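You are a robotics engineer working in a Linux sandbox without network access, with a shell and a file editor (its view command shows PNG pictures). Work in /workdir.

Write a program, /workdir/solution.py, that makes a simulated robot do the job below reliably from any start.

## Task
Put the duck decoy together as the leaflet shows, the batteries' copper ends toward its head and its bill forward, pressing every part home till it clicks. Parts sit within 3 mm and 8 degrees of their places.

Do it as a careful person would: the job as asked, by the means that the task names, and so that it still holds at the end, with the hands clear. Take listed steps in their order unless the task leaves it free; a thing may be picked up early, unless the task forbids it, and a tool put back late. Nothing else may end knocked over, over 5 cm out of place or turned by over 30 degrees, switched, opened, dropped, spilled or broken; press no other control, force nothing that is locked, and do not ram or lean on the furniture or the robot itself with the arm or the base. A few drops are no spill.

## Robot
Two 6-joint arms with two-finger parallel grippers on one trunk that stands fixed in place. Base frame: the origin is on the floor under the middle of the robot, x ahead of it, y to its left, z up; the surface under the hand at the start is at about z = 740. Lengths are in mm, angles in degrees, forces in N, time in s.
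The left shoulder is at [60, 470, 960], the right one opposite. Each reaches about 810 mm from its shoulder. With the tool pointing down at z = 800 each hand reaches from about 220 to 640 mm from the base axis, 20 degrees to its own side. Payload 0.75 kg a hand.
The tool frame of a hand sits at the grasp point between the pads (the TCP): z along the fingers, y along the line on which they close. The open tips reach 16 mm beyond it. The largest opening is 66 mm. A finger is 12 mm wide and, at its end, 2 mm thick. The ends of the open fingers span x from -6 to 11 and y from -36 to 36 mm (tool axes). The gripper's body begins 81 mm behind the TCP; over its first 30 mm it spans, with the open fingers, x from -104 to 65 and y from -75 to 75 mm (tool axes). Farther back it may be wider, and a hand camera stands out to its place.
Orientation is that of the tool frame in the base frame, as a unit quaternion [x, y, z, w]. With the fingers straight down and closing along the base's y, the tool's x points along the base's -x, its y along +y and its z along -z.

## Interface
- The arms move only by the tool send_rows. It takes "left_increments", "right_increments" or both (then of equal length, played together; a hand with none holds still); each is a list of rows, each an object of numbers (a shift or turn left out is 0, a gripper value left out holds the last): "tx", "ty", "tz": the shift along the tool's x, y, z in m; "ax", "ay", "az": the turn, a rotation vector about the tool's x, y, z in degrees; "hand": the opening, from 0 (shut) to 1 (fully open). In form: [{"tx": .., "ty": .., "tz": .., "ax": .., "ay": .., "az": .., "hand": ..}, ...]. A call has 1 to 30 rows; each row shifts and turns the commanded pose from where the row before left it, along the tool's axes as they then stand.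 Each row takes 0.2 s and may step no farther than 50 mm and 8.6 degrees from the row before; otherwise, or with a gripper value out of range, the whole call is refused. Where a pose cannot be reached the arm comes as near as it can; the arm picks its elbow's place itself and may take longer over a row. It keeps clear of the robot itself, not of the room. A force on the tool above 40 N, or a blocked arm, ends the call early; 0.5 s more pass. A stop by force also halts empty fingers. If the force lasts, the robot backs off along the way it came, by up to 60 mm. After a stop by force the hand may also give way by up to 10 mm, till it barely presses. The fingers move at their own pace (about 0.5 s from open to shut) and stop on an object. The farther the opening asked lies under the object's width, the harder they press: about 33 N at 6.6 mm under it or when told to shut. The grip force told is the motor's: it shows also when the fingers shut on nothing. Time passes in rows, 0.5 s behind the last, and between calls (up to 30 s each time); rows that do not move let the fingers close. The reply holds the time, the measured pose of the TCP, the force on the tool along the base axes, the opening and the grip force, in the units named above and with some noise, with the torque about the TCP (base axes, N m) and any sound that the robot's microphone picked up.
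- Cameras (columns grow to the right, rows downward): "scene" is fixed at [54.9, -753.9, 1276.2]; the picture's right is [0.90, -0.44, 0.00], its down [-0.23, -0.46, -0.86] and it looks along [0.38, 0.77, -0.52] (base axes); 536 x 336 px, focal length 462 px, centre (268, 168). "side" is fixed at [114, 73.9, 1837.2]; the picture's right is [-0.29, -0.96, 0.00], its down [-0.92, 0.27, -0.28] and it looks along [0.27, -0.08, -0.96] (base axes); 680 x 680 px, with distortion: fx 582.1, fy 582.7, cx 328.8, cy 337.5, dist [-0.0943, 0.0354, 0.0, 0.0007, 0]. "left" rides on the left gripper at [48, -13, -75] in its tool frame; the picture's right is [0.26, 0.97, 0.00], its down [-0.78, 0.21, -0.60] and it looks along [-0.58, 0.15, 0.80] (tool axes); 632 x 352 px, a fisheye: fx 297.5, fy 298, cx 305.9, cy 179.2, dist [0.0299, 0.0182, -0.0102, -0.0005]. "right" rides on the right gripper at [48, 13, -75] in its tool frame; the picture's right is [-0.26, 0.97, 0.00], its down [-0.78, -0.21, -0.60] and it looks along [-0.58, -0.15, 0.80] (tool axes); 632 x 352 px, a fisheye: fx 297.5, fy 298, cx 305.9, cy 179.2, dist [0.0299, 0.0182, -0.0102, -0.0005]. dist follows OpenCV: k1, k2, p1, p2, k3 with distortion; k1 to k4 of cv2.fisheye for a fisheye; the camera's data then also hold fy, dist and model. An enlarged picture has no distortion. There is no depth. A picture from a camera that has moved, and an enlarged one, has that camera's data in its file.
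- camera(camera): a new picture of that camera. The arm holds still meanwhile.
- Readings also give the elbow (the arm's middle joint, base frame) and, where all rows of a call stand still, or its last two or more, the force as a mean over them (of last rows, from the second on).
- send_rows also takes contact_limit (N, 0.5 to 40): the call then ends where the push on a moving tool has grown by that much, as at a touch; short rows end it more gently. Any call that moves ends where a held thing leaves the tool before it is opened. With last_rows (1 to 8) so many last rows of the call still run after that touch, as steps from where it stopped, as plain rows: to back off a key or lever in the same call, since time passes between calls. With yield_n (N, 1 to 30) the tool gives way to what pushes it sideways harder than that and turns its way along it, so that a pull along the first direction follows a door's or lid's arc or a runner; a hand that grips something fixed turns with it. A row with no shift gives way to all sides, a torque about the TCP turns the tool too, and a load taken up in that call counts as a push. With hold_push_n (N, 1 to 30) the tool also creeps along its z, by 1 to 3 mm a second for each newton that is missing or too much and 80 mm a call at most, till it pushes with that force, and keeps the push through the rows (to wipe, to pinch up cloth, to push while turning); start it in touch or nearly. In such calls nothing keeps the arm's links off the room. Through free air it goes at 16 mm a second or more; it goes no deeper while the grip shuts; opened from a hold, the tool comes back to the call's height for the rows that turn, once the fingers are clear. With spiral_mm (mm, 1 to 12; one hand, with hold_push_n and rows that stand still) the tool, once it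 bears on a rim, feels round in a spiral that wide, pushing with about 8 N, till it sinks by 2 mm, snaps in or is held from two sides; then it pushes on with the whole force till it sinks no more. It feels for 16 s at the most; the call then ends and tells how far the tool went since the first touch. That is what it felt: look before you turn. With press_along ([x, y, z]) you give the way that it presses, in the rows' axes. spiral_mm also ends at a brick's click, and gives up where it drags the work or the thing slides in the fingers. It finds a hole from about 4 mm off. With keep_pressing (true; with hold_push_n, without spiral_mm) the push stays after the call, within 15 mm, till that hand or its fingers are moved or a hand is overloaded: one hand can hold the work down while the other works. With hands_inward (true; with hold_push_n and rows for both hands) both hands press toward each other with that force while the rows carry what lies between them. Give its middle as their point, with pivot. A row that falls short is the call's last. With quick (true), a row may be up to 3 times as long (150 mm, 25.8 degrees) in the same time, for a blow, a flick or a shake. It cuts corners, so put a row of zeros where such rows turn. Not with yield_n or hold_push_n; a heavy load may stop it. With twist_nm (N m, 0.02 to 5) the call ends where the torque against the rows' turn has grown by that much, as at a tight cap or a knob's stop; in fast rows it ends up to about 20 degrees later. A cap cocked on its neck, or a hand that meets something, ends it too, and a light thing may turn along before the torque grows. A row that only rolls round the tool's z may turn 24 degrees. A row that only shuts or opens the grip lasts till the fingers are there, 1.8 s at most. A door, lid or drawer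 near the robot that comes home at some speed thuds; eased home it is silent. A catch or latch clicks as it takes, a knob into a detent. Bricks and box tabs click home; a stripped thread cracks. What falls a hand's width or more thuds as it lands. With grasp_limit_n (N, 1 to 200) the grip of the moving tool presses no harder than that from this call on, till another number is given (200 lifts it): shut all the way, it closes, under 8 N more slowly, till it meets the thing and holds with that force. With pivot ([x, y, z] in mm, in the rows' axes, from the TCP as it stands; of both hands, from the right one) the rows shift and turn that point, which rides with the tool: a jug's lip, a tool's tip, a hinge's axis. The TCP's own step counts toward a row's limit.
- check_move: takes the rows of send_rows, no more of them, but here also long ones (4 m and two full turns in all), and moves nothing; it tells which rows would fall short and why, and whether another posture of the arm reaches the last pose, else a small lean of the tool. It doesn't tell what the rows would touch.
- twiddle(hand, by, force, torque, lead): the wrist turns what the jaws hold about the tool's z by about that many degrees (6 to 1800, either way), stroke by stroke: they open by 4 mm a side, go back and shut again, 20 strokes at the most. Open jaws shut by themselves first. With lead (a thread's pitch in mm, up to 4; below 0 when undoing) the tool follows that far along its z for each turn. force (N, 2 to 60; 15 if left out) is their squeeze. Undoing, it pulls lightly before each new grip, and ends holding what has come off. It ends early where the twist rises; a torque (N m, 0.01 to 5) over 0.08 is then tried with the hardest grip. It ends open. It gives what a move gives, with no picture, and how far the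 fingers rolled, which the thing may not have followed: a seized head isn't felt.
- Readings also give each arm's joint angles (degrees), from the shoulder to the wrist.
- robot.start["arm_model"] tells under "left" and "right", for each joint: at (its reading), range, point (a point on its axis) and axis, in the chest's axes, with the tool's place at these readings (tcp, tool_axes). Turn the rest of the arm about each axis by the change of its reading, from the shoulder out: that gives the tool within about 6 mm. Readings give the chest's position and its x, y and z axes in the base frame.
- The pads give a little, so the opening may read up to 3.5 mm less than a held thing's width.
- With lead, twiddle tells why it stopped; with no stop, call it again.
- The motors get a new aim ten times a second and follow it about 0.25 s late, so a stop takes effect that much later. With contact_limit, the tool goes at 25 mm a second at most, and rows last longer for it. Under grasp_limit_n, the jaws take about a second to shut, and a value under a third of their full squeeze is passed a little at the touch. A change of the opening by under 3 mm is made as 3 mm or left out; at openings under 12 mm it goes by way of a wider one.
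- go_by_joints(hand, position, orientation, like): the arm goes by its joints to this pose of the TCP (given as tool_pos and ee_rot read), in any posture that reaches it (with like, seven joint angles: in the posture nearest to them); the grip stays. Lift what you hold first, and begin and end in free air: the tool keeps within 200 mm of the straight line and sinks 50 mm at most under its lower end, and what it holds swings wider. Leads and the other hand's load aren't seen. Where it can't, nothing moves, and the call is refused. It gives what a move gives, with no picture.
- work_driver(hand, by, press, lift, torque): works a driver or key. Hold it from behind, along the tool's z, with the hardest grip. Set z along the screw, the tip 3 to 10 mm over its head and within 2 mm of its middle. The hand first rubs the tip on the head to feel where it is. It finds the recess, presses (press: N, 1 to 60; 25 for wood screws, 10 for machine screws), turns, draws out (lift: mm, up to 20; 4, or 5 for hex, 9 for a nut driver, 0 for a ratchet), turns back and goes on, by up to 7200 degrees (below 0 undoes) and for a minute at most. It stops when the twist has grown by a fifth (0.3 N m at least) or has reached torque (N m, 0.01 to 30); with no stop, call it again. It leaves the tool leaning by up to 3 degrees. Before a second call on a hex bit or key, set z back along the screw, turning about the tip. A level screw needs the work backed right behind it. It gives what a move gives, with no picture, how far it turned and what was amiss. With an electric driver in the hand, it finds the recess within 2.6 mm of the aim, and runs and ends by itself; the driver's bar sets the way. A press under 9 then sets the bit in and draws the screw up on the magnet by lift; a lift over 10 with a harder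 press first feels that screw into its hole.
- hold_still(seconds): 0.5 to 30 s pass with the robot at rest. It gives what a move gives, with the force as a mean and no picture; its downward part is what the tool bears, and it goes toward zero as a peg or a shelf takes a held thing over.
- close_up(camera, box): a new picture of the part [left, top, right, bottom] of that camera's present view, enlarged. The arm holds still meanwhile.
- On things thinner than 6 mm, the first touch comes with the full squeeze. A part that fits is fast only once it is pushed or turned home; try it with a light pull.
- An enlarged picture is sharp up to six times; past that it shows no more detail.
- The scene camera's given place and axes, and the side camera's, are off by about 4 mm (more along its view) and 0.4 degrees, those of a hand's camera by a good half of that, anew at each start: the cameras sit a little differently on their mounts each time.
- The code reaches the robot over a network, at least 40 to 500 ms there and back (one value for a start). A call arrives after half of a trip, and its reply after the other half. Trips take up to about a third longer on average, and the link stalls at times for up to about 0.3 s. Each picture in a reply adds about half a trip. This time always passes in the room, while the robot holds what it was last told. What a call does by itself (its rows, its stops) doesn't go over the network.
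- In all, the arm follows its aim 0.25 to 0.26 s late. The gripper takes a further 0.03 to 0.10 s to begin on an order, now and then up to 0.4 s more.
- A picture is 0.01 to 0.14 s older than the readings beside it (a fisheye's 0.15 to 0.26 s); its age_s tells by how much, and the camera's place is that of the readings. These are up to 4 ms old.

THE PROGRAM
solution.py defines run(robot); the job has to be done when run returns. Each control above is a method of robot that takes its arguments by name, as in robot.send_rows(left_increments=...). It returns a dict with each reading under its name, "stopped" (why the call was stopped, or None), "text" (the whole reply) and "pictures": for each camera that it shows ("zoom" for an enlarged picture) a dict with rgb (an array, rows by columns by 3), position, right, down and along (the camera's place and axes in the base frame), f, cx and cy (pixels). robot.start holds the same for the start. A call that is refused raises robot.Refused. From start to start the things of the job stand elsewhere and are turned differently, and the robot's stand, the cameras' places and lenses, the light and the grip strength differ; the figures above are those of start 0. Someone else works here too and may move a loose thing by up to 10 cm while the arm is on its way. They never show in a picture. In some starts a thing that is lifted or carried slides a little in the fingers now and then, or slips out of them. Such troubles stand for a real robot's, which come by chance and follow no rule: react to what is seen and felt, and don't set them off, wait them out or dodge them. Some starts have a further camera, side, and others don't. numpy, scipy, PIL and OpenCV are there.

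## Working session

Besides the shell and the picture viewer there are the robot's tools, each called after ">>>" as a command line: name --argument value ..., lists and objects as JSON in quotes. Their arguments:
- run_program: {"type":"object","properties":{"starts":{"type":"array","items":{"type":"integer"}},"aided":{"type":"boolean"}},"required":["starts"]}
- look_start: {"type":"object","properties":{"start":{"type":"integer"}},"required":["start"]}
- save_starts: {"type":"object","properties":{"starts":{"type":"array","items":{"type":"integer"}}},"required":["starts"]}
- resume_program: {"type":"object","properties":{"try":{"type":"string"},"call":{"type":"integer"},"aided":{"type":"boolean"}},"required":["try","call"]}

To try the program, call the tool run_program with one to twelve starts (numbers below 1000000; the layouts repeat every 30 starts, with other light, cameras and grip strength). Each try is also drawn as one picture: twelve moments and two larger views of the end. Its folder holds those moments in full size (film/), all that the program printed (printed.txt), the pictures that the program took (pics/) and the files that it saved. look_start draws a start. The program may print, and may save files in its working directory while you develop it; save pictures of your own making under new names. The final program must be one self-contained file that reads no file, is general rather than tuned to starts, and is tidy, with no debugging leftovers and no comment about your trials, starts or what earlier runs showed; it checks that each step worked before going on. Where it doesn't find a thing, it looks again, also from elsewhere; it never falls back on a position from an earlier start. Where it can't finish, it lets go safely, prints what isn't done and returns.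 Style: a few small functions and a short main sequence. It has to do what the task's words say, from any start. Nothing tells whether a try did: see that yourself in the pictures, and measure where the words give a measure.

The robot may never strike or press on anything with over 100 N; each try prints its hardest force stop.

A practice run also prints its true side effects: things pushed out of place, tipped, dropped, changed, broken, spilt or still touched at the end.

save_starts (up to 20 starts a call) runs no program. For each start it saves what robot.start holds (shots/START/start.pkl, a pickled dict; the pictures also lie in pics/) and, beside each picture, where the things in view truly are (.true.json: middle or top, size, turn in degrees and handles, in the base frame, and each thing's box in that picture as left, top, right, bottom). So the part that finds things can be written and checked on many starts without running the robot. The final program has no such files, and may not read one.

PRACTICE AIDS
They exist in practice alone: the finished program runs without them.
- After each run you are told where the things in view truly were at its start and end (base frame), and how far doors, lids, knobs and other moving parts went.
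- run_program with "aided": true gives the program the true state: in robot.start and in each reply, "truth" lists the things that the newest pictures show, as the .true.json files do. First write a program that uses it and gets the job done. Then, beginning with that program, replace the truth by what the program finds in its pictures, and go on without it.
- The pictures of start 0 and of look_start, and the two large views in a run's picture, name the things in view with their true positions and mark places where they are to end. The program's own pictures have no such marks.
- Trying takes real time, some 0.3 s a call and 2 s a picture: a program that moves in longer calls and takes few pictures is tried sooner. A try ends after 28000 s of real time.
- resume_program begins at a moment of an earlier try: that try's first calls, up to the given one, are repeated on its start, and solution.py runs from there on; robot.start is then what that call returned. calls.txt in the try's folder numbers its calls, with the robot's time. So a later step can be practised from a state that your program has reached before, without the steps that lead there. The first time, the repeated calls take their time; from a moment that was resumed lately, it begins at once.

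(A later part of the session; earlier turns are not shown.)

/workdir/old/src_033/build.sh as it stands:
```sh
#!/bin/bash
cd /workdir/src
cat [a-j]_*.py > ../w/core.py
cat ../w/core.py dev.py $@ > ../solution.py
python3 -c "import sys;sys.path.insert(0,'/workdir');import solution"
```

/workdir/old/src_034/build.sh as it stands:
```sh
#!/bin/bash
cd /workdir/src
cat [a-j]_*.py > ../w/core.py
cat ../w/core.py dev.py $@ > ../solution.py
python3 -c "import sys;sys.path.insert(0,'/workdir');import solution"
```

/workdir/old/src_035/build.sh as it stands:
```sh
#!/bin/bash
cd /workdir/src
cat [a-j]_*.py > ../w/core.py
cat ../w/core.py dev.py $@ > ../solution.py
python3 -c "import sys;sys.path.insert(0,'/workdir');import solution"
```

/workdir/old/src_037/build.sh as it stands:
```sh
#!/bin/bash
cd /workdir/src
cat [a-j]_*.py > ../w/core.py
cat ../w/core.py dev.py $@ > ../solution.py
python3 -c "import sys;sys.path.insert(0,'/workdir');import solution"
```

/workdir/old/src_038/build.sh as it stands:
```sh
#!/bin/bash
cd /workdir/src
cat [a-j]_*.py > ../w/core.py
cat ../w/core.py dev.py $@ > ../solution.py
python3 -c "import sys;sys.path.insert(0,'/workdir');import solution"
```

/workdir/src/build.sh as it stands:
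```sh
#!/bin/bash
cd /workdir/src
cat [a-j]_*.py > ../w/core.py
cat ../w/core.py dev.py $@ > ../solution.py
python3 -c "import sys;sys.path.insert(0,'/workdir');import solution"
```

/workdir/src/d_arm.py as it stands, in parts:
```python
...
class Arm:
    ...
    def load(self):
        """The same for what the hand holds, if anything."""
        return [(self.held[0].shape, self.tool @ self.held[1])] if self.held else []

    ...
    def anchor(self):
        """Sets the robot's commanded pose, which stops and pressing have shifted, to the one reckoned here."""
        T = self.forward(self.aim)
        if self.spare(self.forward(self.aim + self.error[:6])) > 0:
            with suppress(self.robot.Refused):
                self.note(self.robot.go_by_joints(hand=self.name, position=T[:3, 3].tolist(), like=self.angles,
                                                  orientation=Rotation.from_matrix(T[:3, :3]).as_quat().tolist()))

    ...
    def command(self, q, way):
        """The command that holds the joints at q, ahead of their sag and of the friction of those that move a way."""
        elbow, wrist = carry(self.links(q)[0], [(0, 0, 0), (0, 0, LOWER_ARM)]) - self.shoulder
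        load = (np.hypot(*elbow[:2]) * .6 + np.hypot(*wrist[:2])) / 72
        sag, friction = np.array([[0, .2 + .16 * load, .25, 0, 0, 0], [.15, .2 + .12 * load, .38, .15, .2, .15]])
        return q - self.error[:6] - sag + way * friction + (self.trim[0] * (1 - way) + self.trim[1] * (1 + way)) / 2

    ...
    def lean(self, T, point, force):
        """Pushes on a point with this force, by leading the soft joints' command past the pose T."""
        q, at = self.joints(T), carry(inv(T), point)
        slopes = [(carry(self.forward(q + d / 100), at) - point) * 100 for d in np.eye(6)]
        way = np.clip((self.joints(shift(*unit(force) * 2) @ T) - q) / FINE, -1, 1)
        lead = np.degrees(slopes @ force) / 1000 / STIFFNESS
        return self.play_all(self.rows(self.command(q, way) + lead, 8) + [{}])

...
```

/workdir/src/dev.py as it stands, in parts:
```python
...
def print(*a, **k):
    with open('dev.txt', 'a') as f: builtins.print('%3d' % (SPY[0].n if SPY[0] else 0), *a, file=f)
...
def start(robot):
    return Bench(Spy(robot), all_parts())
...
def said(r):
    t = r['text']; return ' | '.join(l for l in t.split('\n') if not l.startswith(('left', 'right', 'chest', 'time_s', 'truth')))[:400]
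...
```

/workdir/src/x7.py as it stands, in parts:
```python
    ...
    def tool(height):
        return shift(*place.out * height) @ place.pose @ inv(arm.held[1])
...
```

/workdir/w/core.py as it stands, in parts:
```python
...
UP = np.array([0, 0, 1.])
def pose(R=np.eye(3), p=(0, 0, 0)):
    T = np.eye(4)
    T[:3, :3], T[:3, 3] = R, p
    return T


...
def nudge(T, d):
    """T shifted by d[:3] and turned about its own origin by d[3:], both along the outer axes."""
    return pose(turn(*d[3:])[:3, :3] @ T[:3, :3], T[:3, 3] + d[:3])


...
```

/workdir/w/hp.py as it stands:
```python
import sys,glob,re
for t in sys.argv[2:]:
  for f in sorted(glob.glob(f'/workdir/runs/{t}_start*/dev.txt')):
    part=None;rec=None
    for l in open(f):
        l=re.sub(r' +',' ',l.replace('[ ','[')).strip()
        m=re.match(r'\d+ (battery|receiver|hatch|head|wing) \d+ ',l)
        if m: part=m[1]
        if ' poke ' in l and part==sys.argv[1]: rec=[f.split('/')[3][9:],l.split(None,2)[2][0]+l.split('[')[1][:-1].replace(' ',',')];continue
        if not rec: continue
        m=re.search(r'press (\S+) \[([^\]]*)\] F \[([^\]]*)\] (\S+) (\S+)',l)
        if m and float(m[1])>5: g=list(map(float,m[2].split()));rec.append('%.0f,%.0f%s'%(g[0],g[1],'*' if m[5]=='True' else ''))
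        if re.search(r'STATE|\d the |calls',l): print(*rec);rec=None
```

```bash
cd /workdir; python3 w/sm.py 039; python3 w/hp.py head 039; ls runs/039_start90; grep -nE 'the |STATE|SECURE' runs/039_start90/dev.txt | cut -c1-150 | head -40
```

```text
039_start88  | s0:104 TL26 HR26 HL26 I snap>8  | s1:176 TR26 HL26 I poke snap>4  | s2:244 TL26 HR25 HL26 I f snap>14  | s3:316 TL12 I snap>14  | s4:351 TL35 I f poke snap>20  | s5:404 TL15 I f snap>20  | s6:445 TL15 [450 wing is not as it was seen before] TL15 HR4 HL15 I snap>0 f  | calls 520 real 1233 s robot 1120.9
039_start89  | s0:107 TR50 HL26 I snap>8  | s1:165 TR26 I snap>0  | s2:200 TL25 HR26 I poke snap>14  | s3:269 TL47 I snap>14  | s4:303 TR35 [310 head is not as it was seen before] TR35 HL41 I poke snap>20  | s5:381 TL15 I f snap>14  | s6:420 TR15 HL4 HR15 I snap>0 f  | calls 493 real 1227 s robot 1103.7
039_start90  | s0:89 TR26 I snap>  | s1:121 TR26 I [154 battery caught on its way in] I [164 battery has slid in fingers] HL26 HR26 I snap>14  | s2:227 TL25 HR26 I snap>8  | s3:281 TL47 I poke snap>20  | s4:335 TR35 HL41 I f [392 head caught on its way in] I f [413 head caught on its way in] I f [433 head caught on its way in] I f [453 head caught on its way in] V465 TL35 HR41 I poke snap>14  | s5:540 TL15 I f snap>20  | s6:584 TR15 [591 wing is not as it was seen before] TR15 HL4 HR15 I f snap>0  | calls 672 real 1472 s robot 1330.5
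039_start91  | s0:92 TR50 HL26 I snap>  | s1:144 TR50 HL26 I snap>8  | s2:199 TL26 HR25 HL26 I snap>8  | s3:272 TL47 I snap>14  | s4:304 TR35 HL41 I f poke snap>20  | s5:374 TL15 I f snap>20  | s6:411 TL15 HR4 HL15 I f snap>20  | calls 486 real 1144 s robot 983.0
039_start92  | s0:112 TR50 HL26 I snap>  | s1:167 TL26 I snap>0  | s2:202 TL26 HR25 HL26 I poke snap>20  | s3:287 TL12 I snap>20  | s4:320 TR15 HL35 I f poke snap>20  | s5:393 TL15 I f snap>14  | s6:431 TR15 HL4 HR15 I f snap>0 f  | calls 512 real 1215 s robot 1067.7
039_start93  | s0:86 TR26 w0.0/26@94 [97 fingers missed battery] V101 TR26 I snap>  | s1:143 TR26 I snap>8  | s2:177 TL25 HR26 I [212 right arm : held thing left tool; comm] TR26 I f snap>14  | s3:252 TL47 I f [284 hatch caught on its way in] I f [302 hatch caught on its way in] I f [320 hatch caught on its way in] I poke snap>14  | s4:356 TR35 HL35 I poke [418 head is not as it was seen before] TR35 I poke snap>14  | s5:466 TL15 I f snap>0 f  | s6:497 TR15 HL4 HR15 I f snap>8  | calls 572 real 1341 s robot 1189.5
039_start94  | s0:126 TR26 I snap>8  | s1:162 TR26 [167 battery is not as it was seen before] TR26 [172 battery is not where it should be] V176 TR26 I snap>0  | s2:208 TL25 HR26 I f poke snap>14  | s3:277 TL47 I snap>8  | s4:312 TR15 [319 head is not as it was seen before] TR35 HL35 I poke snap>20  | s5:392 TL15 I f f snap>20  | s6:437 TR15 HL4 HR15 I f snap>0 f  | calls 511 real 1219 s robot 1152.7
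039_start95  | s0:100 TR26 I snap>  | s1:131 TR26 I snap>  | s2:164 TL25 HR26 I poke snap>14  | s3:231 TL47 I f poke snap>14  | s4:282 TR15 HL35 I poke snap>20  | s5:355 TL15 I f f snap>20  | s6:395 TR15 HL4 HR15 I snap>0 f  | calls 476 real 1097 s robot 1001.8
88 l0.,0.,-1. -1,0 -0,-1 0,1 -1,1*
89 l0.2,-0.2,-1., 1,-0 -0,0 -2,1 -2,1*
90 r0.4,0.3,-0.9 -1,-1 -1,-1 -2,-2*
91 l0.,-0.,-1. -2,1 1,-0 1,1
92 l0.2,-0.2,-1., 0,2 -0,1 -0,1 -2,2*
93 r0.2,0.2,-1.,
93 r0.2,0.2,-1., 0,0 -1,-1 -1,-1*
94 r0.5,-0.,-0.9 2,0 0,-1 -3,-1 -3,-1*
95 r0.2,0.2,-1., 0,0 -0,-0 -1,-1 -2,-1*
calls.txt
dev.txt
film
film.png
log.pkl
pics
printed.txt
s0.pkl
s1.pkl
s2.pkl
s3.pkl
s4.pkl
s5.pkl
s6.pkl
solution.py
views.pkl
39: 89 STATE s0 call 89 time 209.8 real 287
64:121 STATE s1 call 121 time 275.9 real 371
92:154 the battery caught on its way in
99:164 the battery has slid in the fingers
143:227 STATE s2 call 227 time 473.6 real 588
177:281 STATE s3 call 281 time 577.0 real 698
217:335 STATE s4 call 335 time 670.5 real 799
259:392 the head caught on its way in
277:413 the head caught on its way in
296:433 the head caught on its way in
313:453 the head caught on its way in
375:540 STATE s5 call 540 time 1073.4 real 1220
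409:584 STATE s6 call 584 time 1158.6 real 1309
412:591 the wing is not as it was seen before
```

View /workdir/runs/039_start90/film.png

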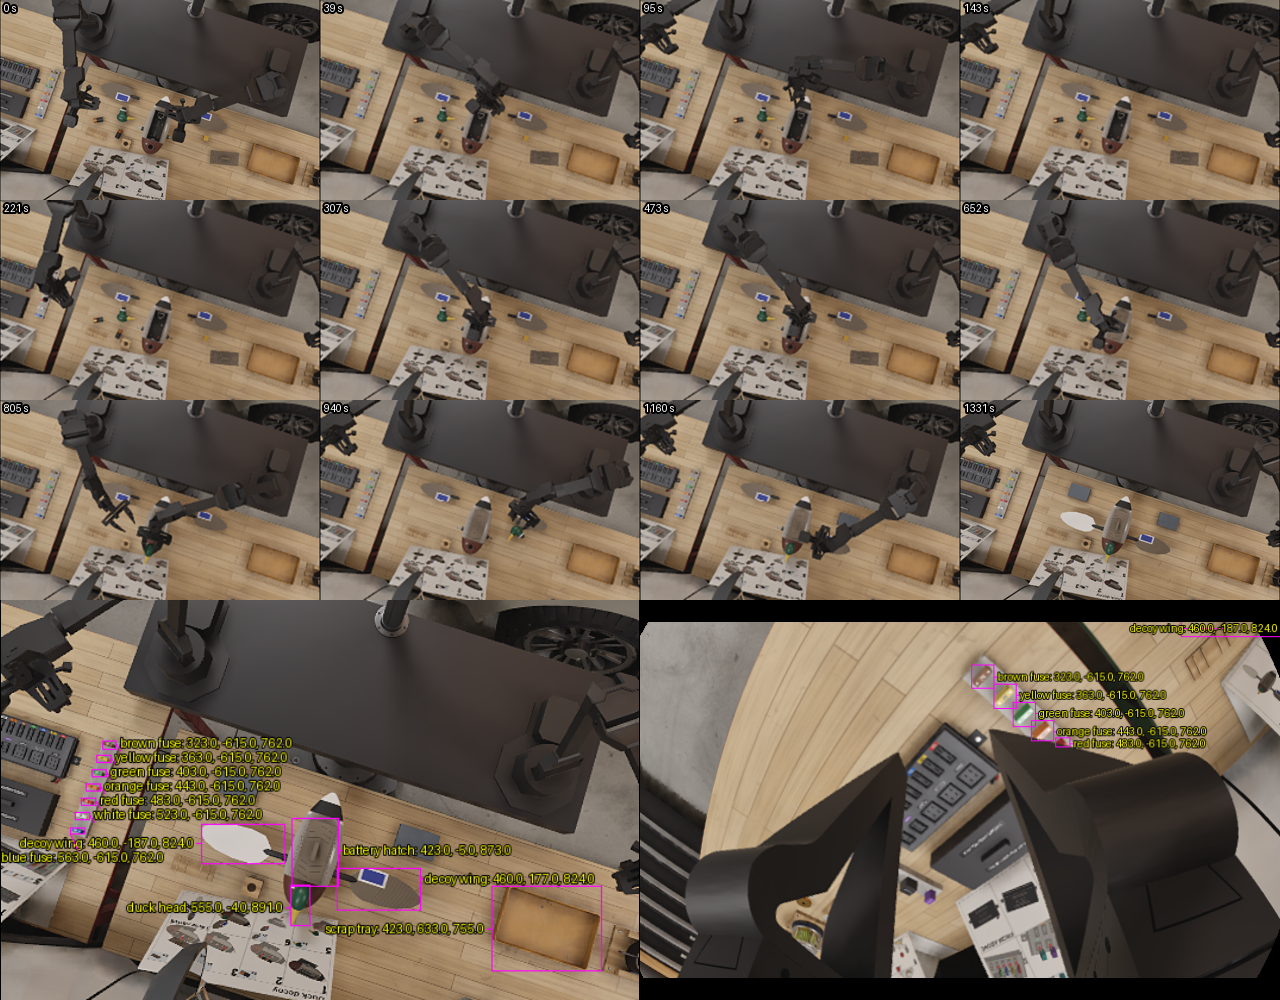

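```bash
cd /workdir; sed -n '100,143p' runs/039_start90/dev.txt | tr -s ' ' | cut -c1-150 | grep -vE 'settle|back|opened'; echo; sed -n '236,300p' runs/039_start90/dev.txt | tr -s ' ' | cut -c1-170 | grep -vE 'back|opened'
```

```text
165 battery 43 held L26[ 0. -1. -0.3] R26[ 0. 1. -0.3] R26[ 0.3 -0. -1. ] [423.2 76.2 913.7]
168 in hand [-0.9 0.2 -1.4 0.3 -2.4 0.2] 0.92 145 slid [-0.9 0.2 -1.4 0.4 -2.5 0.1] 0.93 145
172 look battery [-0.7 -0.6 1.5 0.1 -0.3 0.7] 0.99 168
174 at grasp [-0.2 0.7 0.3 0.3 -0.3 -0.1] [-2.5 1. 2.1]
175 width 24.9 26 [ 0.9 -0.1 1.3 0.1 -0.3 -0.1] [-2.5 1.8 1.7]
180 in hand [-1.1 -0. -0.7 0.2 -0.2 -1.7] 0.89 93 slid [-1.1 -0.1 -0.8 0.4 -0.3 -1.7] 0.88 93
181 battery 21 held R26[ 0. 1. -0.2] R26[ 0.3 -0. -1. ] [407.5 119.8 942.2]
186 in hand [-0. -0.1 0. 0.3 0.3 0.3] 0.90 92 slid [-0. -0.1 0. 0.2 0.3 0.3] 0.90 92
190 look battery [-0.4 0.2 -1.4 0.1 0.3 0.2] 0.97 243
194 at grasp [-0.3 0.3 -1.6 -0.4 -0.2 0. ] [-1.5 -3.3 0.8]
195 width 24.9 26 [-0.1 0.7 -1.2 -0.1 -0.4 -0.1] [-1. -3.1 1.6]
200 in hand [ 0.2 0. 1.2 0.4 -0. -0.3] 0.90 139 slid [ 0.2 0. 1.2 0.2 -0. -0.2] 0.90 139
201 battery 4 held R26[ 0.3 0. -1. ] [417.7 -8.7 848.1]
206 in hand [ 0. -0.1 -0. -0. 0. -0. ] 0.93 139 slid [ 0. -0.1 -0. -0.8 0. 0.2] 0.91 138
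206 duck [ 0.5 0.6 0. -0.1 0.1 -0. ] 0.97 358
209 duck [ 0.7 -0.6 -0.3 0.1 0.2 0.4] 0.87 291
209 wide [ 0.4 -0. -0.6 25.8 -0.3 -0.3] 0.78 225 False
209 second [ 0.4 -0. -0.6 -1.8 -0.2 -0.2] 2 0.74 238
213 above [ 0.1 -0.8 -0.3 -0.1 0.2 -0.3] F [ 0.7 1.7 -2.4]
214 in 18 [-0.8 -1.9 -2.4 -0.5 0.3 0.1] F [ 1. 0.7 -0.1] 24.9 False
215 in 13 [-1. -2.6 -2.2 -0.3 0.3 -0.1] F [1.2 1. 0.7] 24.9 False
216 in 8 [-0.9 -0.7 -0.8 -0.2 0.3 0.1] F [-2.8 -3.8 0.5] 24.9 False
217 in 3 [-0.5 -0.5 -1.4 -0.4 0.3 0.2] F [1.1 2. 0.7] 24.9 False
218 in -2 [-0.7 -0.1 2.6 -0.4 0.2 0.3] F [-1.3 0.4 11.2] 24.9 False
219 press 8 [-0.7 -0.3 0.1 -0.3 -0.1 0.2] F [ 1.9 5. 14.6] 24.9 False [0. 0. 0.]
220 press 14 [-0.8 -0.4 0.1 -0. -0.3 0.3] F [ 2.7 5. 15. ] 24.9 False [-0. 0. 0.]
221 ** snap None []
221 press 20 [-0.8 -0.4 0.1 -0. -0.3 0.3] F [ 4.8 7.1 20.5] 24.9 True [0. 0. 0.]
222 press 0 [-0.6 0. 0.5 -0. -0.1 0.3] F [ 1.9 0.4 -9.1] 24.9 True [0. 0. 0.]
227 wide [ 5.3 -0.2 -3.5 24.5 -13.2 4.8] 0.58 231 False
227 look battery [-2.2 0.6 3.3 -2.6 -0.7 0.3] 0.63 274
227 STATE s2 call 227 time 473.6 real 588

365 in hand [-0.1 -0.8 -0.3 0. -0.4 0.3] 0.77 154 slid [-0.1 -1.2 -0.5 0.3 -0.5 0.7] 0.77 159
365 wide [-0.3 -0.2 1.3 -0.5 -0.8 -0.1] 0.76 160 False
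366 head 2 held L39[ 0.7 -0. -0.7] [536.2 -9.1 866.5]
372 in hand [ 0.1 -0.1 -0. -0.1 0. 0. ] 0.79 155 slid [ 0. -0.1 -0. -0.3 -0.1 0. ] 0.79 160
372 wide [ 0. -0.7 0. -1.3 -0. -0. ] 0.79 159 False
372 duck [ 1.2 0.3 -0.2 0. -0. 0.1] 0.82 22
375 duck [ 1. -1. 1. 0.1 -0.1 -0.1] 0.95 94
378 duck [ 0.3 -1.5 0.8 0.1 -0.1 -0.1] 0.96 94
378 wide [-0.7 1. -3.9 1.2 -0.3 -1.5] 0.69 489 False
378 second [-0.7 0.9 -3.9 1.1 -0.3 -1.3] 2 0.67 495
381 settle [-2. 0.6 1.6] [[0.02, 0.03, 0.16], [-0.09, -0.13, -0.32]]
382 settle [-2.9 1.3 -2.5] [[0.02, 0.03, -0.08], [-0.09, 0.11, -0.32]]
383 settle [-0.4 0.9 -3.5] [[0.06, 0.03, -0.32], [-0.09, 0.21, -0.32]]
384 settle [-0.1 0.8 -2.8] [[0.06, 0.03, -0.17], [-0.07, 0.02, -0.32]]
385 settle [-0.2 0.3 -1.4] [[0.06, -0.03, -0.17], [-0.07, 0.02, -0.3]]
385 above [-0.2 0.3 -1.4 0. 0.2 0.1] F [ 4.2 -5.6 -1.6]
386 in 10 [ 0.3 -0.1 6.7 -0.2 -0. -0. ] F [ 2.6 -3.6 -1.2] 38.1 False
387 ** None stopped in row 3 (left hand): it sank and bears again, or is held from [[-3.6, 3.9, -11.3]]
387 felt [-2.6 3.8 0.7 -2.4 -3.8 0.3] F [-1.6 2.6 -0.1] 38.1 False
389 press 8 [-2.1 1.3 20.9 -0.4 -0. -0.2] F [-3. 3.5 -1.7] 38.1 False [-0. 0. 0.]
390 press 14 [-4.1 2.7 22.9 -0.2 0.7 0.1] F [-3.2 4.1 -1.1] 38.1 False [0. 0. 0.]
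391 press 20 [-6.1 2.7 21.7 -0. 1.3 -0.1] F [-3.8 6.2 -0.9] 38.1 False [ 0. -0. 0.]
392 press 4 [ 0.2 1. 33.1 -0.7 -0.4 -0. ] F [-1.7 2.8 -2.1] 38.1 False [ 0. -0. 0.]
392 the head caught on its way in
394 head 2 held L39[ 0.7 0. -0.7] [536.2 -9.1 866.5]
397 in hand [ 0.2 -0.1 0.3 0.3 -0.4 -0.3] 0.49 148 slid [ 2.2 -0.5 -5.4 0.8 -4.4 0.1] 0.74 162
397 wide [-1.5 -2. 4.5 -2.6 4.1 1.4] 0.83 152 False
397 duck [-0.9 0.3 0.1 -0. 0. -0. ] 0.28 25
400 duck [ 0.5 -0.8 1.4 0.1 -0.1 -0.1] 0.97 106
403 duck [-0.8 -1.1 1. 0.1 -0.1 -0.1] 0.96 101
403 second [ 1. -0.8 3.9 -1.6 -0.3 1.1] 2 0.81 395
406 settle [1.8 0.5 5.5] [[0.06, -0.09, 0.07], [0.0, -0.12, -0.06]]
407 settle [ 0.2 -0.3 0.5] [[0.06, -0.07, 0.07], [0.02, -0.12, -0.04]]
407 above [ 0.2 -0.3 0.5 -0.1 0. -0.1] F [ 4.2 -7.6 -1.7]
408 in 10 [ 2. -0.5 7.7 0.5 -1.2 -0.5] F [-1.9 -2.2 12.6] 38.1 False
409 ** None stopped in row 3 (left hand): it sank and bears again, or is held from [[-0.7, 0.8, -8.5]]
409 felt [ 1.1 0.1 9.6 0.4 -1.4 -0.6] F [-1.7 3.2 0. ] 38.1 False
410 press 8 [ 2.1 0.9 9.9 -0.4 -0.4 -0.2] F [-0.2 3.7 -0.3] 38.1 False [0. 0. 0.]
411 press 14 [ 2.1 1.2 9.9 -0.4 -0. 0.2] F [0.8 1.5 4. ] 38.1 False [-0. -0. 0.]
412 press 20 [ 2.4 1.3 9.2 -0.4 -0.2 0.1] F [ 4.5 -5.8 11.2] 38.1 False [-0. -0. 0.]
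413 press 4 [ 1.6 1. 9.4 -0.4 0.1 0.1] F [ 0.4 3.1 -5.4] 38.1 False [-0. -0. 0.]
413 the head caught on its way in
415 head 2 held L39[ 0.8 -0. -0.7] [536.2 -9.1 866.5]
418 in hand [-0.3 -0.2 0.1 0.2 -0.1 -0.3] 0.43 163 slid [-3.2 -0.9 2.7 0.8 0.2 1.9] 0.75 162
418 wide [ 0.4 1.2 -4.7 2.8 -0.6 -0.6] 0.74 167 False
418 duck [ 0.8 -0.4 0.1 -0. -0. 0. ] 0.88 33
421 duck [ 0.7 -1.2 1. 0.1 -0.1 -0.1] 0.95 93
421 wide [ 0.5 -2.1 -4.2 -1.5 -0.4 -0.4] 0.61 414 False
421 second [ 0.5 -2.1 -4.2 -1.4 -0.4 -0.4] 2 0.61 416
424 settle [-0.5 0.5 -2.9] [[0.08, 0.17, -0.17], [0.02, -0.36, 0.2]]
425 settle [ 0.7 1.1 -4.2] [[0.08, 0.04, -0.17], [0.02, -0.36, -0.01]]
426 settle [ 0.2 0.4 -1.9] [[0.08, -0.16, 0.02], [0.02, -0.36, -0.01]]
426 above [ 0.2 0.4 -1.9 0.3 0.1 0.2] F [-0.3 -0.2 -2.4]
427 in 10 [ 0.2 -0.2 6. -0.6 -0. 0.3] F [ 3.1 -6.4 -0.4] 38.1 False
428 ** None stopped in row 3 (left hand): it sank and bears again, or is held from [[-3.8, 3.3, -7.3]]
428 felt [-3.3 2.5 4.5 -2.5 -2.7 0.3] F [-0.9 2.6 -0.3] 38.1 False
430 press 8 [-4.7 1.8 29.4 -0.3 0.5 0.2] F [-3.8 4.3 -1. ] 38.1 False [-0. 0. 0.]
431 press 14 [-5.9 1.8 28.1 -0.3 0.8 0. ] F [-1.6 2.7 -0.6] 38.1 False [ 0. -0. 0.]
432 press 20 [-8.5 4.5 15.2 0.8 1.8 0.2] F [-0.5 1.4 -0.5] 38.1 False [ 0. -0. 0.]
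433 press 4 [-2.4 1.2 18.3 -0.2 0. 0. ] F [ 1.2 -1.4 -0.3] 38.1 False [ 0. -0. 0.]
433 the head caught on its way in
435 head 1 held L39[ 0.7 0. -0.7] [536.2 -9.1 866.5]
438 in hand [ 0.2 0.2 -0.1 0.3 -0.1 -0. ] 0.45 152 slid [ 3. -1.3 -3.2 1.4 -1.8 0.5] 0.78 166
438 wide [-0.3 1.7 4.2 1.7 1.7 0.6] 0.79 167 False
438 duck [ 0.7 -0.1 -0. 0. -0. 0. ] 0.79 24
```

```bash
cd /workdir; grep -n 'STATE s[34]' runs/039_start93/dev.txt; awk '/STATE s3/,/STATE s4/' runs/039_start93/dev.txt | tr -s ' ' | cut -c1-170 | grep -vE 'back|opened|settle'
```

```text
153:252 STATE s3 call 252 time 540.6 real 649
240:356 STATE s4 call 356 time 759.1 real 898
252 STATE s3 call 252 time 540.6 real 649
253 hatch 8 L47[ 0.7 -0.2 -0.7] L47[ 0. -0.7 -0.7] [539.6 53.7 745.5]
259 look hatch [-0.6 -0.8 0.8 -0.3 -0.7 -0.2] 0.83 622
262 at grasp [-0.6 0.5 -0.2 -0.1 0.2 0.1] [-5.7 4.7 6.6]
263 width 46.9 47 [ 0.5 0.4 -0.3 -0.1 -0.1 0.1] [-1.5 2.1 2.3]
265 in hand [-1.5 0. 1.9 -0.6 0.3 -0.2] 0.78 568 slid [12.8 -5. 4.3 1. 38.1 0.4] 0.78 696
265 wide [ 4.9 -2.2 2.5 -3.2 -11.9 1.1] 0.68 543 False
266 hatch 1 held L48[-0. -0.7 -0.7] [ 421.3 -106.1 865.5]
270 in hand [-0. 0.1 0. -0. -0.9 -0. ] 0.83 573 slid [-0.4 0. 0.1 -0.2 -1.5 -0.1] 0.83 566
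270 duck [-1.7 2.2 0.5 0.1 0.2 0.1] 0.73 172
273 duck [ 0.5 1.3 -0.2 -0.1 0. -0.1] 0.93 181
273 wide [ 0.3 1.2 0. 0.9 0.3 -0.5] 0.70 1179 False
273 second [ 0.3 1.2 0. 0.9 0.3 -0.5] 2 0.70 1179
277 above [ 0.2 0.9 1. 0.1 -0.1 0.2] F [ 0.8 -0.4 -2.8]
278 in 1 [ 1.1 -0.5 3.5 -0.3 -0.4 -0.1] F [1.1 0. 3.2] 46.9 False
279 ** None stopped in row 3 (left hand): it sank and bears again, or is held from [[0.2, 2.3, -2.3]]
279 felt [ 1.8 0.9 1.4 -1.8 -0.4 -1.3] F [ 1.2 -2.5 1.3] 46.9 False
281 press 8 [ 1.6 0.4 3.6 -0. -0.3 -0.4] F [ 1.9 -3.4 5.8] 46.9 False [-0. 0. 0.]
282 press 14 [ 1.8 0.3 3.3 -0.2 -0.3 -0.2] F [ 5.5 -6.1 10.9] 46.9 False [ 0. -0. 0.]
283 press 20 [ 1.7 0.5 3.2 -0.2 -0.3 -0.2] F [ 6.5 -10.3 12.5] 46.9 False [ 0. -0. 0.]
284 press 4 [ 1.3 1.2 3.9 0.2 -0.4 -0.4] F [0. 1.5 0. ] 46.9 False [ 0. -0. 0.]
284 the hatch caught on its way in
286 hatch 1 held L48[-0. -0.7 -0.7] [ 421.3 -106.1 865.5]
289 in hand [ 0.4 -1.4 -0.1 -0.3 0.3 -0.2] 0.52 571 slid [-1.7 -2. 1.3 -1.5 0.6 -0.8] 0.80 539
289 duck [-1.8 1.8 0.3 0. 0.3 -0.1] 0.74 196
292 duck [-0.6 -0.4 0.9 -0.1 0. -0.1] 0.88 193
292 wide [ 1. 0.9 -0.2 1.6 0.8 -0.7] 0.64 1236 False
292 second [ 1. 0.9 -0.2 1.6 0.8 -0.7] 2 0.64 1236
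295 above [ 0.4 0.6 -1.6 0.3 0.3 -0.1] F [ 1. -1.8 -0.1]
296 in 1 [-0.1 -0.3 4.7 -0.1 0.1 0.3] F [1.6 0.6 4.3] 46.9 False
297 ** None stopped in row 3 (left hand): it sank and bears again, or is held from [[0.6, -1.7, -4.0]]
297 felt [ 2. -3. 0.5 -2.5 -0.6 0.8] F [ 1.3 -0.5 0.8] 46.9 False
299 press 8 [ 2.9 -1.9 12.1 0.3 -0.2 0.4] F [ 0.9 -0.5 -0.7] 46.9 False [-0. 0. 0.]
300 press 14 [ 0.9 -0. 5.4 1. 0.3 0.1] F [1.4 1.4 2.7] 46.9 False [-0. -0. 0.]
301 press 20 [ 2.6 0.4 3.7 0.6 -0. -0.1] F [ 2.9 -1.7 11.4] 46.9 False [ 0. -0. 0.]
302 press 4 [ 2.4 -1.3 4.8 0.1 -0. 0.1] F [-2.1 2.1 0.3] 46.9 False [ 0. -0. 0.]
302 the hatch caught on its way in
304 hatch 1 held L48[-0. -0.7 -0.7] [ 421.3 -106.1 865.5]
307 in hand [-0.4 -0.6 0.3 0.1 0.2 0.2] 0.74 521 slid [ 0.2 -3.2 -0.7 -0.9 0.8 -0.1] 0.76 538
307 wide [-3.1 0.7 0.3 0.8 -0.6 0.7] 0.76 537 False
307 duck [-1.4 2.1 1.3 0.1 0.2 -0.2] 0.72 215
310 duck [-0.2 0.4 -0.3 0. -0.1 -0.1] 0.87 200
310 wide [-1.4 4.8 0.2 3.3 0.3 -0.7] 0.61 1383 False
310 second [-1.4 4.8 0.2 3.3 0.3 -0.7] 2 0.61 1382
313 above [-0.7 -0.4 -0. -0.1 -0.3 -0.2] F [ 1.2 -0.5 0.7]
314 in 1 [ 0.6 0.3 3. -0.2 -0.2 -0.1] F [-2. 1. 3.4] 46.9 False
315 ** None stopped in row 3 (left hand): it sank and bears again, or is held from [[0.6, -2.5, -2.6]]
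315 felt [ 1.7 -2.8 1. -0.2 -0.6 2.1] F [-2. 3.1 -1.1] 46.9 False
317 press 8 [ 1.6 0.5 9.4 0.7 0.1 -0.3] F [-2.7 4.1 0. ] 46.9 False [-0. 0. 0.]
318 press 14 [ 1.3 0.6 3.9 0.7 0. -0.5] F [-3.5 3.9 5.6] 46.9 False [ 0. -0. 0.]
319 press 20 [ 1.5 0.4 3.6 0.6 0. -0.4] F [-0.8 2.2 12.9] 46.9 False [ 0. -0. 0.]
320 press 4 [ 3.6 -1.5 5.9 0.1 -0.3 -0.1] F [-2.3 3.1 0.2] 46.9 False [ 0. -0. 0.]
320 the hatch caught on its way in
322 hatch 1 held L48[-0. -0.8 -0.6] [ 421.3 -106.1 865.5]
325 in hand [-0.6 -0.6 -0.4 0.7 0.1 -0.4] 0.43 560 slid [-1.5 -1.9 -0.1 1.4 -0.4 0.8] 0.73 552
325 wide [-2.5 -1.8 1.3 -1.2 -0.1 -0.6] 0.71 542 False
325 duck [-1.6 1.9 1.4 0.1 0.3 -0.2] 0.73 221
328 duck [ 0.2 0.4 -0.9 0. 0. -0.2] 0.90 145
328 wide [-0.8 6.5 0.8 2.9 0.5 -0.8] 0.61 1398 False
328 second [-0.6 5.5 1.4 2.8 0.8 -0.3] 2 0.61 1374
331 above [-0. -0.2 -0.2 -0. 0.2 0.1] F [ 1.3 -0.1 0.8]
332 in 1 [ 1.3 0. 1. -0.1 -0.2 0.2] F [ 0.4 -0.8 2.1] 46.9 False
333 in -2 [ 1.6 -0.3 4.1 -0.4 -0.4 0.4] F [2.9 1.1 5.6] 46.9 False
334 press 8 [ 0.9 0.3 0.8 -0. 0.2 0.5] F [-0.1 -0.7 8. ] 46.9 False [0. 0. 0.]
335 press 14 [1. 0.4 0.5 0. 0.3 0.4] F [ 0.8 -2.4 12.9] 46.9 False [ 0. -0. 0.]
336 press 20 [1.1 0.7 0.3 0. 0.3 0.4] F [ 5. -6.6 18.2] 46.9 False [ 0. -0. 0.]
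337 press 4 [ 1.1 0.1 0.9 -0. 0.1 0.3] F [-0.1 -0.6 6.8] 46.9 False [ 0. -0. 0.]
340 poke right [-0. -0. -1.]
346 look hatch [-0.9 -0.3 -0.4 -0.7 -0.1 -0.3] 0.96 479
348 at grasp [ 0.7 0.6 3.5 -0. -0. -0.1] [ 1. 1.7 14.3]
349 press 8 [-0.1 -0.2 0.1 -0. 0. 0. ] F [-0.2 -0.3 13.9] 0.0 False [0. 0. 0.]
350 press 14 [ 0.1 -0.3 -0.1 0. -0.1 0. ] F [ 2. 1.2 18.7] 0.0 False [0.1 0.2 0. ]
351 ** snap None []
351 press 20 [-0.1 -0.4 -0.9 -0.1 -0.1 0. ] F [ 2.7 3.2 17.2] 0.0 True [0. 0.4 0. ]
352 press 0 [-0.6 -0.5 -1. -0.1 -0. 0. ] F [-1.7 -1.3 -0.2] 0.0 True [0. 0.4 0. ]
356 look hatch [ 0.2 -0.4 -0.3 -0.7 0.2 -0. ] 0.96 498
356 STATE s4 call 356 time 759.1 real 898
```

```bash
cd /workdir; cat src/dev.py | head -62; sed -n '386,393p' runs/039_start90/calls.txt | cut -c1-400
```

```text
# ---------------------------------------------------------------- development only
import pickle, time
np.set_printoptions(precision=1, suppress=True, linewidth=220)
import builtins, sys, traceback
SPY = [None]
def print(*a, **k):
    with open('dev.txt', 'a') as f: builtins.print('%3d' % (SPY[0].n if SPY[0] else 0), *a, file=f)
class Spy:
    def __init__(s, robot):
        s.robot, s.start, s.Refused, s.log, s.n, s.t0, s.last = robot, robot.start, robot.Refused, [], 0, time.time(), robot.start
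        s.truth = robot.start.get('truth'); SPY[0] = s
    def __getattr__(s, name):
        def call(**k):
            r = getattr(s.robot, name)(**k); s.n += 1
            d = {a: b for a, b in r.items() if a not in ('pictures',)}
            d['call'], d['args'], d['n'] = name, k, s.n
            s.log.append(d)
            if 'time_s' in r: s.last = r
            if r.get('heard') or r.get('stopped'): print('      **', r.get('heard'), str(r.get('stopped'))[:70], [v for k, v in r.items() if 'since the first' in k])
            if r.get('truth'): s.truth = r['truth']
            return r
        return call
    def save(s):
        pickle.dump(s.log, open('log.pkl', 'wb')); print('calls', s.n, 'real %.0f s' % (time.time() - s.t0), 'robot', s.last['time_s'])
VIEWS = []
_look = Arm.look
def look(self, point, radius, covers=()):
    v = _look(self, point, radius, covers); v.n = self.robot.n; v.width = self.width; v.tag = TAG[0]; v.fits = {}
    VIEWS.append(dict(n=v.n, arm=v.arm.name, read=v.read, mount=v.arm.mount, f=v.f, centre=v.centre, width=v.width, tag=v.tag, fits=v.fits)); return v
Arm.look = look
TAG = ['']
_fit = fit
def fit(shape, views, *a, **k):
    m = _fit(shape, views, *a, **k)
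    for v in views:
        if m.count and hasattr(v, 'n'):
            best = v.__dict__.setdefault('fits', {}); name = next(n for n in ('DUCK','HEAD','HATCH','WING','BATTERY','RECEIVER','LEAFLET','CASE') if globals()[n] is shape)
            if name not in best or m.score > best[name][1]: best[name] = (v.inward @ m.pose, m.score)
    return m
def dump_views(bench, name='views.pkl'):
    pickle.dump(dict(duck=bench.duck, error={a.name: a.error for a in bench.arms},
        views=VIEWS), open(name, 'wb'))
def save_state(b, name):
    pickle.dump(dict(duck=b.duck, leaflet=b.leaflet, arms=[dict(error=a.error, aim=a.aim, trim=a.trim, held=a.held and (b.parts.index(a.held[0]), a.held[1])) for a in b.arms], n=b.robot.n,
        parts=[dict(place=p.place and tuple(p.place), home=p.home, firm=p.firm) for p in b.parts]), open(name + '.pkl', 'wb'))
    print('STATE', name, 'call', b.robot.n, 'time', b.robot.last['time_s'], 'real %.0f' % (time.time() - b.robot.t0))
def load_state(b, name):
    D = pickle.load(open(name, 'rb')); b.duck, b.leaflet = D['duck'], D.get('leaflet'); b.robot.n += D['n']
    for p, d in zip(b.parts, D['parts']):
        if 'place' in d: p.__dict__.update(d); p.place = p.place and Place(*p.place)
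    for a, d in zip(b.arms, D['arms']):
        a.__dict__.update(d); a.held = a.held and (b.parts[a.held[0]], a.held[1])
def start(robot):
    return Bench(Spy(robot), all_parts())
def show(b):
    for p in b.parts: print(' ', p.name, p.place and gap(p.place.pose, b.duck))
def said(r):
    t = r['text']; return ' | '.join(l for l in t.split('\n') if not l.startswith(('left', 'right', 'chest', 'time_s', 'truth')))[:400]
def tell(robot, name):
    return [(t['centre'], t['yaw'], t['tilt']) for t in robot.truth or [] if name in t['name']]
386 770.4 s send_rows
387 778.1 s send_rows
388 780.2 s send_rows
389 781.4 s send_rows
390 782.4 s send_rows
391 783.3 s send_rows
392 784.9 s send_rows
393 785.9 s hold_still
```

```bash
cd /workdir; cat > w/rw.py <<'EOF'
import sys,pickle,numpy as np
from scipy.spatial.transform import Rotation as R
np.set_printoptions(precision=1,suppress=True,linewidth=200)
L=pickle.load(open(f'/workdir/runs/{sys.argv[1]}/log.pkl','rb')); a,b=int(sys.argv[2]),int(sys.argv[3]); h=sys.argv[4]
def P(d):
    T=np.eye(4);T[:3,:3]=R.from_quat(d[h+'_ee_rot']).as_matrix();T[:3,3]=d[h+'_tool_pos'];return T
def gap(A,B): return np.r_[A[:3,3]-B[:3,3],np.degrees(R.from_matrix(A[:3,:3]@B[:3,:3].T).as_rotvec())]
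prev=None
for d in L:
    if h+'_tool_pos' not in d: continue
    if a<=d['n']<=b:
        rows=d['args'].get(h+'_increments',[]); T=prev.copy()
        for r in rows:
            M=np.eye(4);M[:3,3]=[1000*r.get(k,0) for k in('tx','ty','tz')];M[:3,:3]=R.from_rotvec(np.radians([r.get(k,0) for k in('ax','ay','az')])).as_matrix();T=T@M
        print(d['n'],d['call'][:5],len(rows),'cmd',gap(T,prev),'got',gap(P(d),prev),'q',np.array(d[h+'_joint angles']),[k for k in d['args'] if 'incre' not in k])
        if len(sys.argv)>5: print('    ',' | '.join(l for l in d['text'].split('\n') if not l.startswith(('left','right','chest','time_s')))[:500])
    prev=P(d)
EOF
python3 w/rw.py 039_start90 383 392 left 1; python3 w/rw.py 039_start90 427 433 left; python3 w/rw.py 039_start93 296 302 left
```

```text
383 send_ 3 cmd [ 0.2  0.8 -2.1 -0.   0.3  0.3] got [ 2.4 -0.4 -1.1 -0.1 -0.   0.3] q [  55.9   57.9    0.    31.6  -42.4   68.9 -118.6] []
     
384 send_ 3 cmd [-1.1 -1.   0.8  0.3 -0.2 -0.2] got [ 0.2  0.   0.8  0.2 -0.   0.2] q [  55.9   58.2    0.    30.9  -42.3   69.4 -118.7] []
     
385 send_ 3 cmd [ 0.9 -0.1 31.6 -2.3 -1.6 -0.2] got [-0.1 -0.5  1.3 -0.2 -0.1 -0.1] q [  55.9   58.1    0.    30.9  -42.4   69.2 -118.8] []
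     
386 send_ 4 cmd [ 0.3 -0.3 -9.  -0.1 -0.2 -0.1] got [ 0.6 -0.5 -1.9 -0.2 -0.2 -0.2] q [  55.9   58.     0.    31.6  -42.6   68.5 -118.3] []
     
387 send_ 3 cmd [0. 0. 0. 0. 0. 0.] got [ -2.5   2.5 -15.2  -2.3  -4.1  -0.4] q [  56.4   53.1    0.    46.   -49.7   59.1 -107.1] ['hold_push_n', 'spiral_mm', 'press_along']
     the left tool went since the first touch: [-3.6, 3.9, -11.3] | stopped in row 3 (left hand): it sank and bears again, or is held from two sides; the commanded pose is now the measured one
388 send_ 7 cmd [ 4.1 -1.8  8.4  1.6  3.8  0.3] got [ 2.2 -3.7 15.4  0.7  3.  -0.1] q [  55.9   55.7    0.    36.6  -43.8   64.9 -115.3] []
     
389 send_ 3 cmd [-2.4  1.8 14.3  0.4  0.3 -0. ] got [-2.   2.9  4.   1.3  1.1  0.2] q [  55.9   56.1    0.    34.5  -42.6   67.4 -117.7] []
     
390 send_ 2 cmd [-1.7  0.9 -3.   0.4  0.8  0.2] got [-1.5  1.3  2.   0.2  0.7  0.4] q [  55.9   56.2    0.    33.6  -41.9   68.6 -118.3] []
     
391 send_ 2 cmd [-1.8  1.  -6.9  0.6  0.9  0.1] got [-1.4  0.  -1.3  0.2  0.7 -0.1] q [  55.9   56.2    0.    33.4  -41.3   69.1 -119. ] []
     
392 send_ 5 cmd [ 4.5 -2.2 28.5 -2.  -2.8 -0.3] got [ 4.7 -1.3 11.4 -0.7 -1.7  0. ] q [  55.9   56.5    0.    31.6  -42.4   69.1 -119. ] []
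     
427 send_ 4 cmd [  1.    2.  -12.1   0.4  -0.2  -0.1] got [ 0.  -0.7 -2.1 -0.8 -0.1  0.1] q [  56.6   55.4    0.    38.7  -47.9   64.2 -112.9] []
428 send_ 3 cmd [0. 0. 0. 0. 0. 0.] got [ -3.2   1.7 -11.   -2.   -2.9  -0.5] q [  57.    52.3    0.    48.2  -53.2   58.2 -104.4] ['hold_push_n', 'spiral_mm', 'press_along']
429 send_ 6 cmd [ 3.6 -2.5 12.3  1.6  2.2 -0. ] got [ 1.6 -2.8 20.8  0.8  1.8 -0.1] q [  56.8   53.5    0.    40.9  -48.7   62.8 -111.6] []
430 send_ 2 cmd [-3.5  2.5  5.9  1.1  1.2  0.4] got [-2.9  3.6  3.5  1.5  1.6  0.5] q [  56.8   53.7    0.    39.2  -47.    65.5 -114.3] []
431 send_ 2 cmd [-1.8  1.1 -5.6  0.6  1.   0.2] got [-0.8  0.1 -1.4 -0.1  0.4 -0.1] q [  56.8   53.7    0.    39.2  -46.5   65.6 -114.4] []
432 send_ 3 cmd [ -1.8   1.1 -14.1   0.9   1.1   0.1] got [ -1.7   1.7 -12.7   1.1   1.    0.2] q [  56.8   54.3    0.    40.   -46.3   65.6 -114.4] []
433 send_ 3 cmd [ 4.7 -3.3 13.2 -1.7 -2.6 -0.5] got [ 4.5 -2.7  3.2 -0.9 -1.8 -0.3] q [  56.8   54.4    0.    40.1  -48.1   64.1 -112.9] []
296 send_ 4 cmd [-3.1 -1.8 -9.1 -0.2 -0.1 -0.2] got [-0.5 -0.9 -3.7 -0.4 -0.2  0.4] q [ 48.6  48.1   0.   59.4  45.7  43.4 -68.6] []
297 send_ 3 cmd [0. 0. 0. 0. 0. 0.] got [ 2.1 -2.6 -5.2 -2.4 -0.7  0.6] q [ 48.6  48.3   0.   61.3  50.2  40.3 -73.1] ['hold_push_n', 'spiral_mm', 'press_along']
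298 send_ 5 cmd [ 0.6 -4.9 12.3  1.4 -0.2 -1. ] got [ 2.7 -3.1 16.   1.1 -0.5 -0.5] q [ 48.7  48.3   0.   57.4  45.5  43.3 -68.4] []
299 send_ 3 cmd [-2.2  5.8 -5.2  1.8  1.2  0.1] got [-2.   3.9 -4.3  1.6  0.9  0.1] q [ 48.7  48.3   0.   57.4  43.6  44.5 -66.2] []
300 send_ 4 cmd [ -2.    2.9 -16.7   1.2   0.6  -0.2] got [-1.7  1.6 -6.5  0.7  0.6 -0.3] q [ 48.7  48.7   0.   57.6  43.5  44.9 -66.2] []
301 send_ 4 cmd [ -2.3   3.  -18.4   1.2   0.6  -0.2] got [ 1.6  0.6 -1.8 -0.4 -0.3 -0.2] q [ 48.5  48.7   0.   58.1  44.3  44.2 -67.5] []
302 send_ 5 cmd [ 5.1 -6.6 30.5 -3.2 -1.6  0.6] got [-0.2 -1.5  1.  -0.4 -0.   0.2] q [ 48.6  48.8   0.   58.   45.   44.  -67.9] []
```

```bash
cd /workdir/src; cat > x8.py <<'EOF'
def run(robot):
    b = start(robot); arm = b.arms[1]
    P = builtins.print
    T0 = arm.tool
    P('start', arm.q, arm.force)
    arm.aim = arm.command(arm.q, np.zeros(6))
    arm.anchor()
    P('anchored', gap(arm.tool, T0), arm.force, b.robot.log[-1]['call'], b.robot.log[-1]['time_s'] - b.robot.log[-2]['time_s'], said(b.robot.log[-1]))
    R = nudge(T0, np.r_[0, 0, 0, 2.4, 3.8, -.3])
    for force in (8, 14, 20, 4):
        T = pose(R[:3, :3], np.r_[T0[:2, 3] + [1, -2], arm.tool[2, 3]])
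        arm.lean(T, T[:3, 3], -force * UP)
        P(force, gap(arm.tool, R), arm.force, arm.q)
EOF
./build.sh x8.py
```

```text
(no output)
```

>>> resume_program --try "039_start90" --call 387

```text
start 90: the program crashed; ended at 784 s after 5 calls; force stops 0; side effects: decoy head is still touched; picture: runs/040_start90/film.png
truly, at the start (base frame, mm): decoy battery middle [491.0, -312.0, 753.0], turned -63.0 degrees; decoy battery middle [526.0, -185.0, 753.0], turned 171.0 degrees; remote receiver middle [406.0, 260.0, 747.0], turned 93.0 degrees; battery hatch middle [475.0, 384.0, 752.0], turned 102.0 degrees; duck head middle [421.0, -176.0, 759.0], turned 92.0 degrees; decoy wing middle [316.0, 240.0, 759.0], turned 0.0 degrees; decoy wing middle [316.0, -250.0, 759.0], turned 180.0 degrees; green fuse middle [403.0, -615.0, 762.0], turned 0.0 degrees; orange fuse middle [443.0, -615.0, 762.0], turned 0.0 degrees; yellow fuse middle [363.0, -615.0, 762.0], turned 0.0 degrees; red fuse middle [483.0, -615.0, 762.0], turned 0.0 degrees; brown fuse middle [323.0, -615.0, 762.0], turned 0.0 degrees; duck decoy leaflet middle [697.0, -87.0, 873.0], turned -83.0 degrees; white fuse middle [523.0, -615.0, 762.0], turned 0.0 degrees; blue fuse middle [563.0, -615.0, 762.0], turned 0.0 degrees
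truly, at the end (base frame, mm): decoy battery middle [463.0, -5.0, 849.0], turned 0.0 degrees; remote receiver middle [366.0, -5.0, 844.0], turned 179.0 degrees; battery hatch middle [423.0, -5.0, 873.0], turned 180.0 degrees; duck head middle [555.0, -2.0, 896.0], turned 1.0 degrees; decoy wing middle [316.0, 240.0, 759.0], turned 0.0 degrees; decoy wing middle [316.0, -250.0, 759.0], turned 180.0 degrees; duck decoy leaflet middle [697.0, -87.0, 873.0], turned -83.0 degrees; brown fuse middle [323.0, -615.0, 762.0], turned 0.0 degrees; yellow fuse middle [363.0, -615.0, 762.0], turned 0.0 degrees; green fuse middle [403.0, -615.0, 762.0], turned 0.0 degrees; orange fuse middle [443.0, -615.0, 762.0], turned 0.0 degrees; red fuse middle [483.0, -615.0, 762.0], turned 0.0 degrees; white fuse middle [523.0, -615.0, 762.0], turned 0.0 degrees; blue fuse middle [563.0, -615.0, 762.0], turned 0.0 degrees
start [  56.4   53.2   45.9  -49.5   59.2 -107.2] [-0.3  1.1 -1.4]
Traceback (most recent call last):
  File "solution.py", line 1722, in run
    P('anchored', gap(arm.tool, T0), arm.force, b.robot.log[-1]['call'], b.robot.log[-1]['time_s'] - b.robot.log[-2]['time_s'], said(b.robot.log[-1]))
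                                                                                                     ~~~~~~~~~~~~~~~^^^^^^^^^^
KeyError: 'time_s'
```

```bash
cd /workdir/src; sed -i "s/ - b.robot.log\[-2\]\['time_s'\]/ - b.robot.log[2]['time_s']/" x8.py; ./build.sh x8.py
```

```text
(no output)
```

>>> resume_program --try "039_start90" --call 387

```text
start 90: the program ran to its end; ended at 790 s after 9 calls; force stops 0; side effects: decoy head is still touched; picture: runs/041_start90/film.png
truly, at the start (base frame, mm): decoy battery middle [491.0, -312.0, 753.0], turned -63.0 degrees; decoy battery middle [526.0, -185.0, 753.0], turned 171.0 degrees; remote receiver middle [406.0, 260.0, 747.0], turned 93.0 degrees; battery hatch middle [475.0, 384.0, 752.0], turned 102.0 degrees; duck head middle [421.0, -176.0, 759.0], turned 92.0 degrees; decoy wing middle [316.0, 240.0, 759.0], turned 0.0 degrees; decoy wing middle [316.0, -250.0, 759.0], turned 180.0 degrees; green fuse middle [403.0, -615.0, 762.0], turned 0.0 degrees; orange fuse middle [443.0, -615.0, 762.0], turned 0.0 degrees; yellow fuse middle [363.0, -615.0, 762.0], turned 0.0 degrees; red fuse middle [483.0, -615.0, 762.0], turned 0.0 degrees; brown fuse middle [323.0, -615.0, 762.0], turned 0.0 degrees; duck decoy leaflet middle [697.0, -87.0, 873.0], turned -83.0 degrees; white fuse middle [523.0, -615.0, 762.0], turned 0.0 degrees; blue fuse middle [563.0, -615.0, 762.0], turned 0.0 degrees
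truly, at the end (base frame, mm): battery hatch middle [423.0, -5.0, 873.0], turned 180.0 degrees; duck head middle [556.0, -4.0, 893.0], turned 1.0 degrees; decoy wing middle [316.0, 240.0, 759.0], turned 0.0 degrees; decoy wing middle [316.0, -250.0, 759.0], turned 180.0 degrees; duck decoy leaflet middle [697.0, -87.0, 873.0], turned -83.0 degrees; brown fuse middle [323.0, -615.0, 762.0], turned 0.0 degrees; yellow fuse middle [363.0, -615.0, 762.0], turned 0.0 degrees; green fuse middle [403.0, -615.0, 762.0], turned 0.0 degrees; orange fuse middle [443.0, -615.0, 762.0], turned 0.0 degrees; red fuse middle [483.0, -615.0, 762.0], turned 0.0 degrees; white fuse middle [523.0, -615.0, 762.0], turned 0.0 degrees; blue fuse middle [563.0, -615.0, 762.0], turned 0.0 degrees
start [  56.4   53.2   45.9  -49.5   59.2 -107.2] [-0.3  1.1 -1.4]
anchored [ 0.   0.1 -0.1  0.   0.   0. ] [ 3.4 -2.  -0.5] go_by_joints 0.8000000000000682 
8 [ 2.7 -0.4 -0.2 -0.6 -0.5  0.2] [ 4.6 -3.9 10. ] [  55.8   56.1   38.7  -44.5   63.7 -114.3]
14 [ 3.  -0.5 -0.2 -0.3 -0.4  0.2] [ 3.1 -0.8 12.9] [  55.8   56.5   37.7  -44.3   64.3 -114.9]
20 [ 2.8 -0.3 -1.1 -0.4 -0.3  0.2] [ 9.  -9.3 19.5] [  55.8   56.4   38.1  -44.3   64.1 -114.7]
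4 [ 2.9 -1.1 -1.4 -0.2 -0.3  0.1] [-1.8  2.9  5.4] [  55.8   56.8   37.5  -44.2   64.4 -115. ]
```

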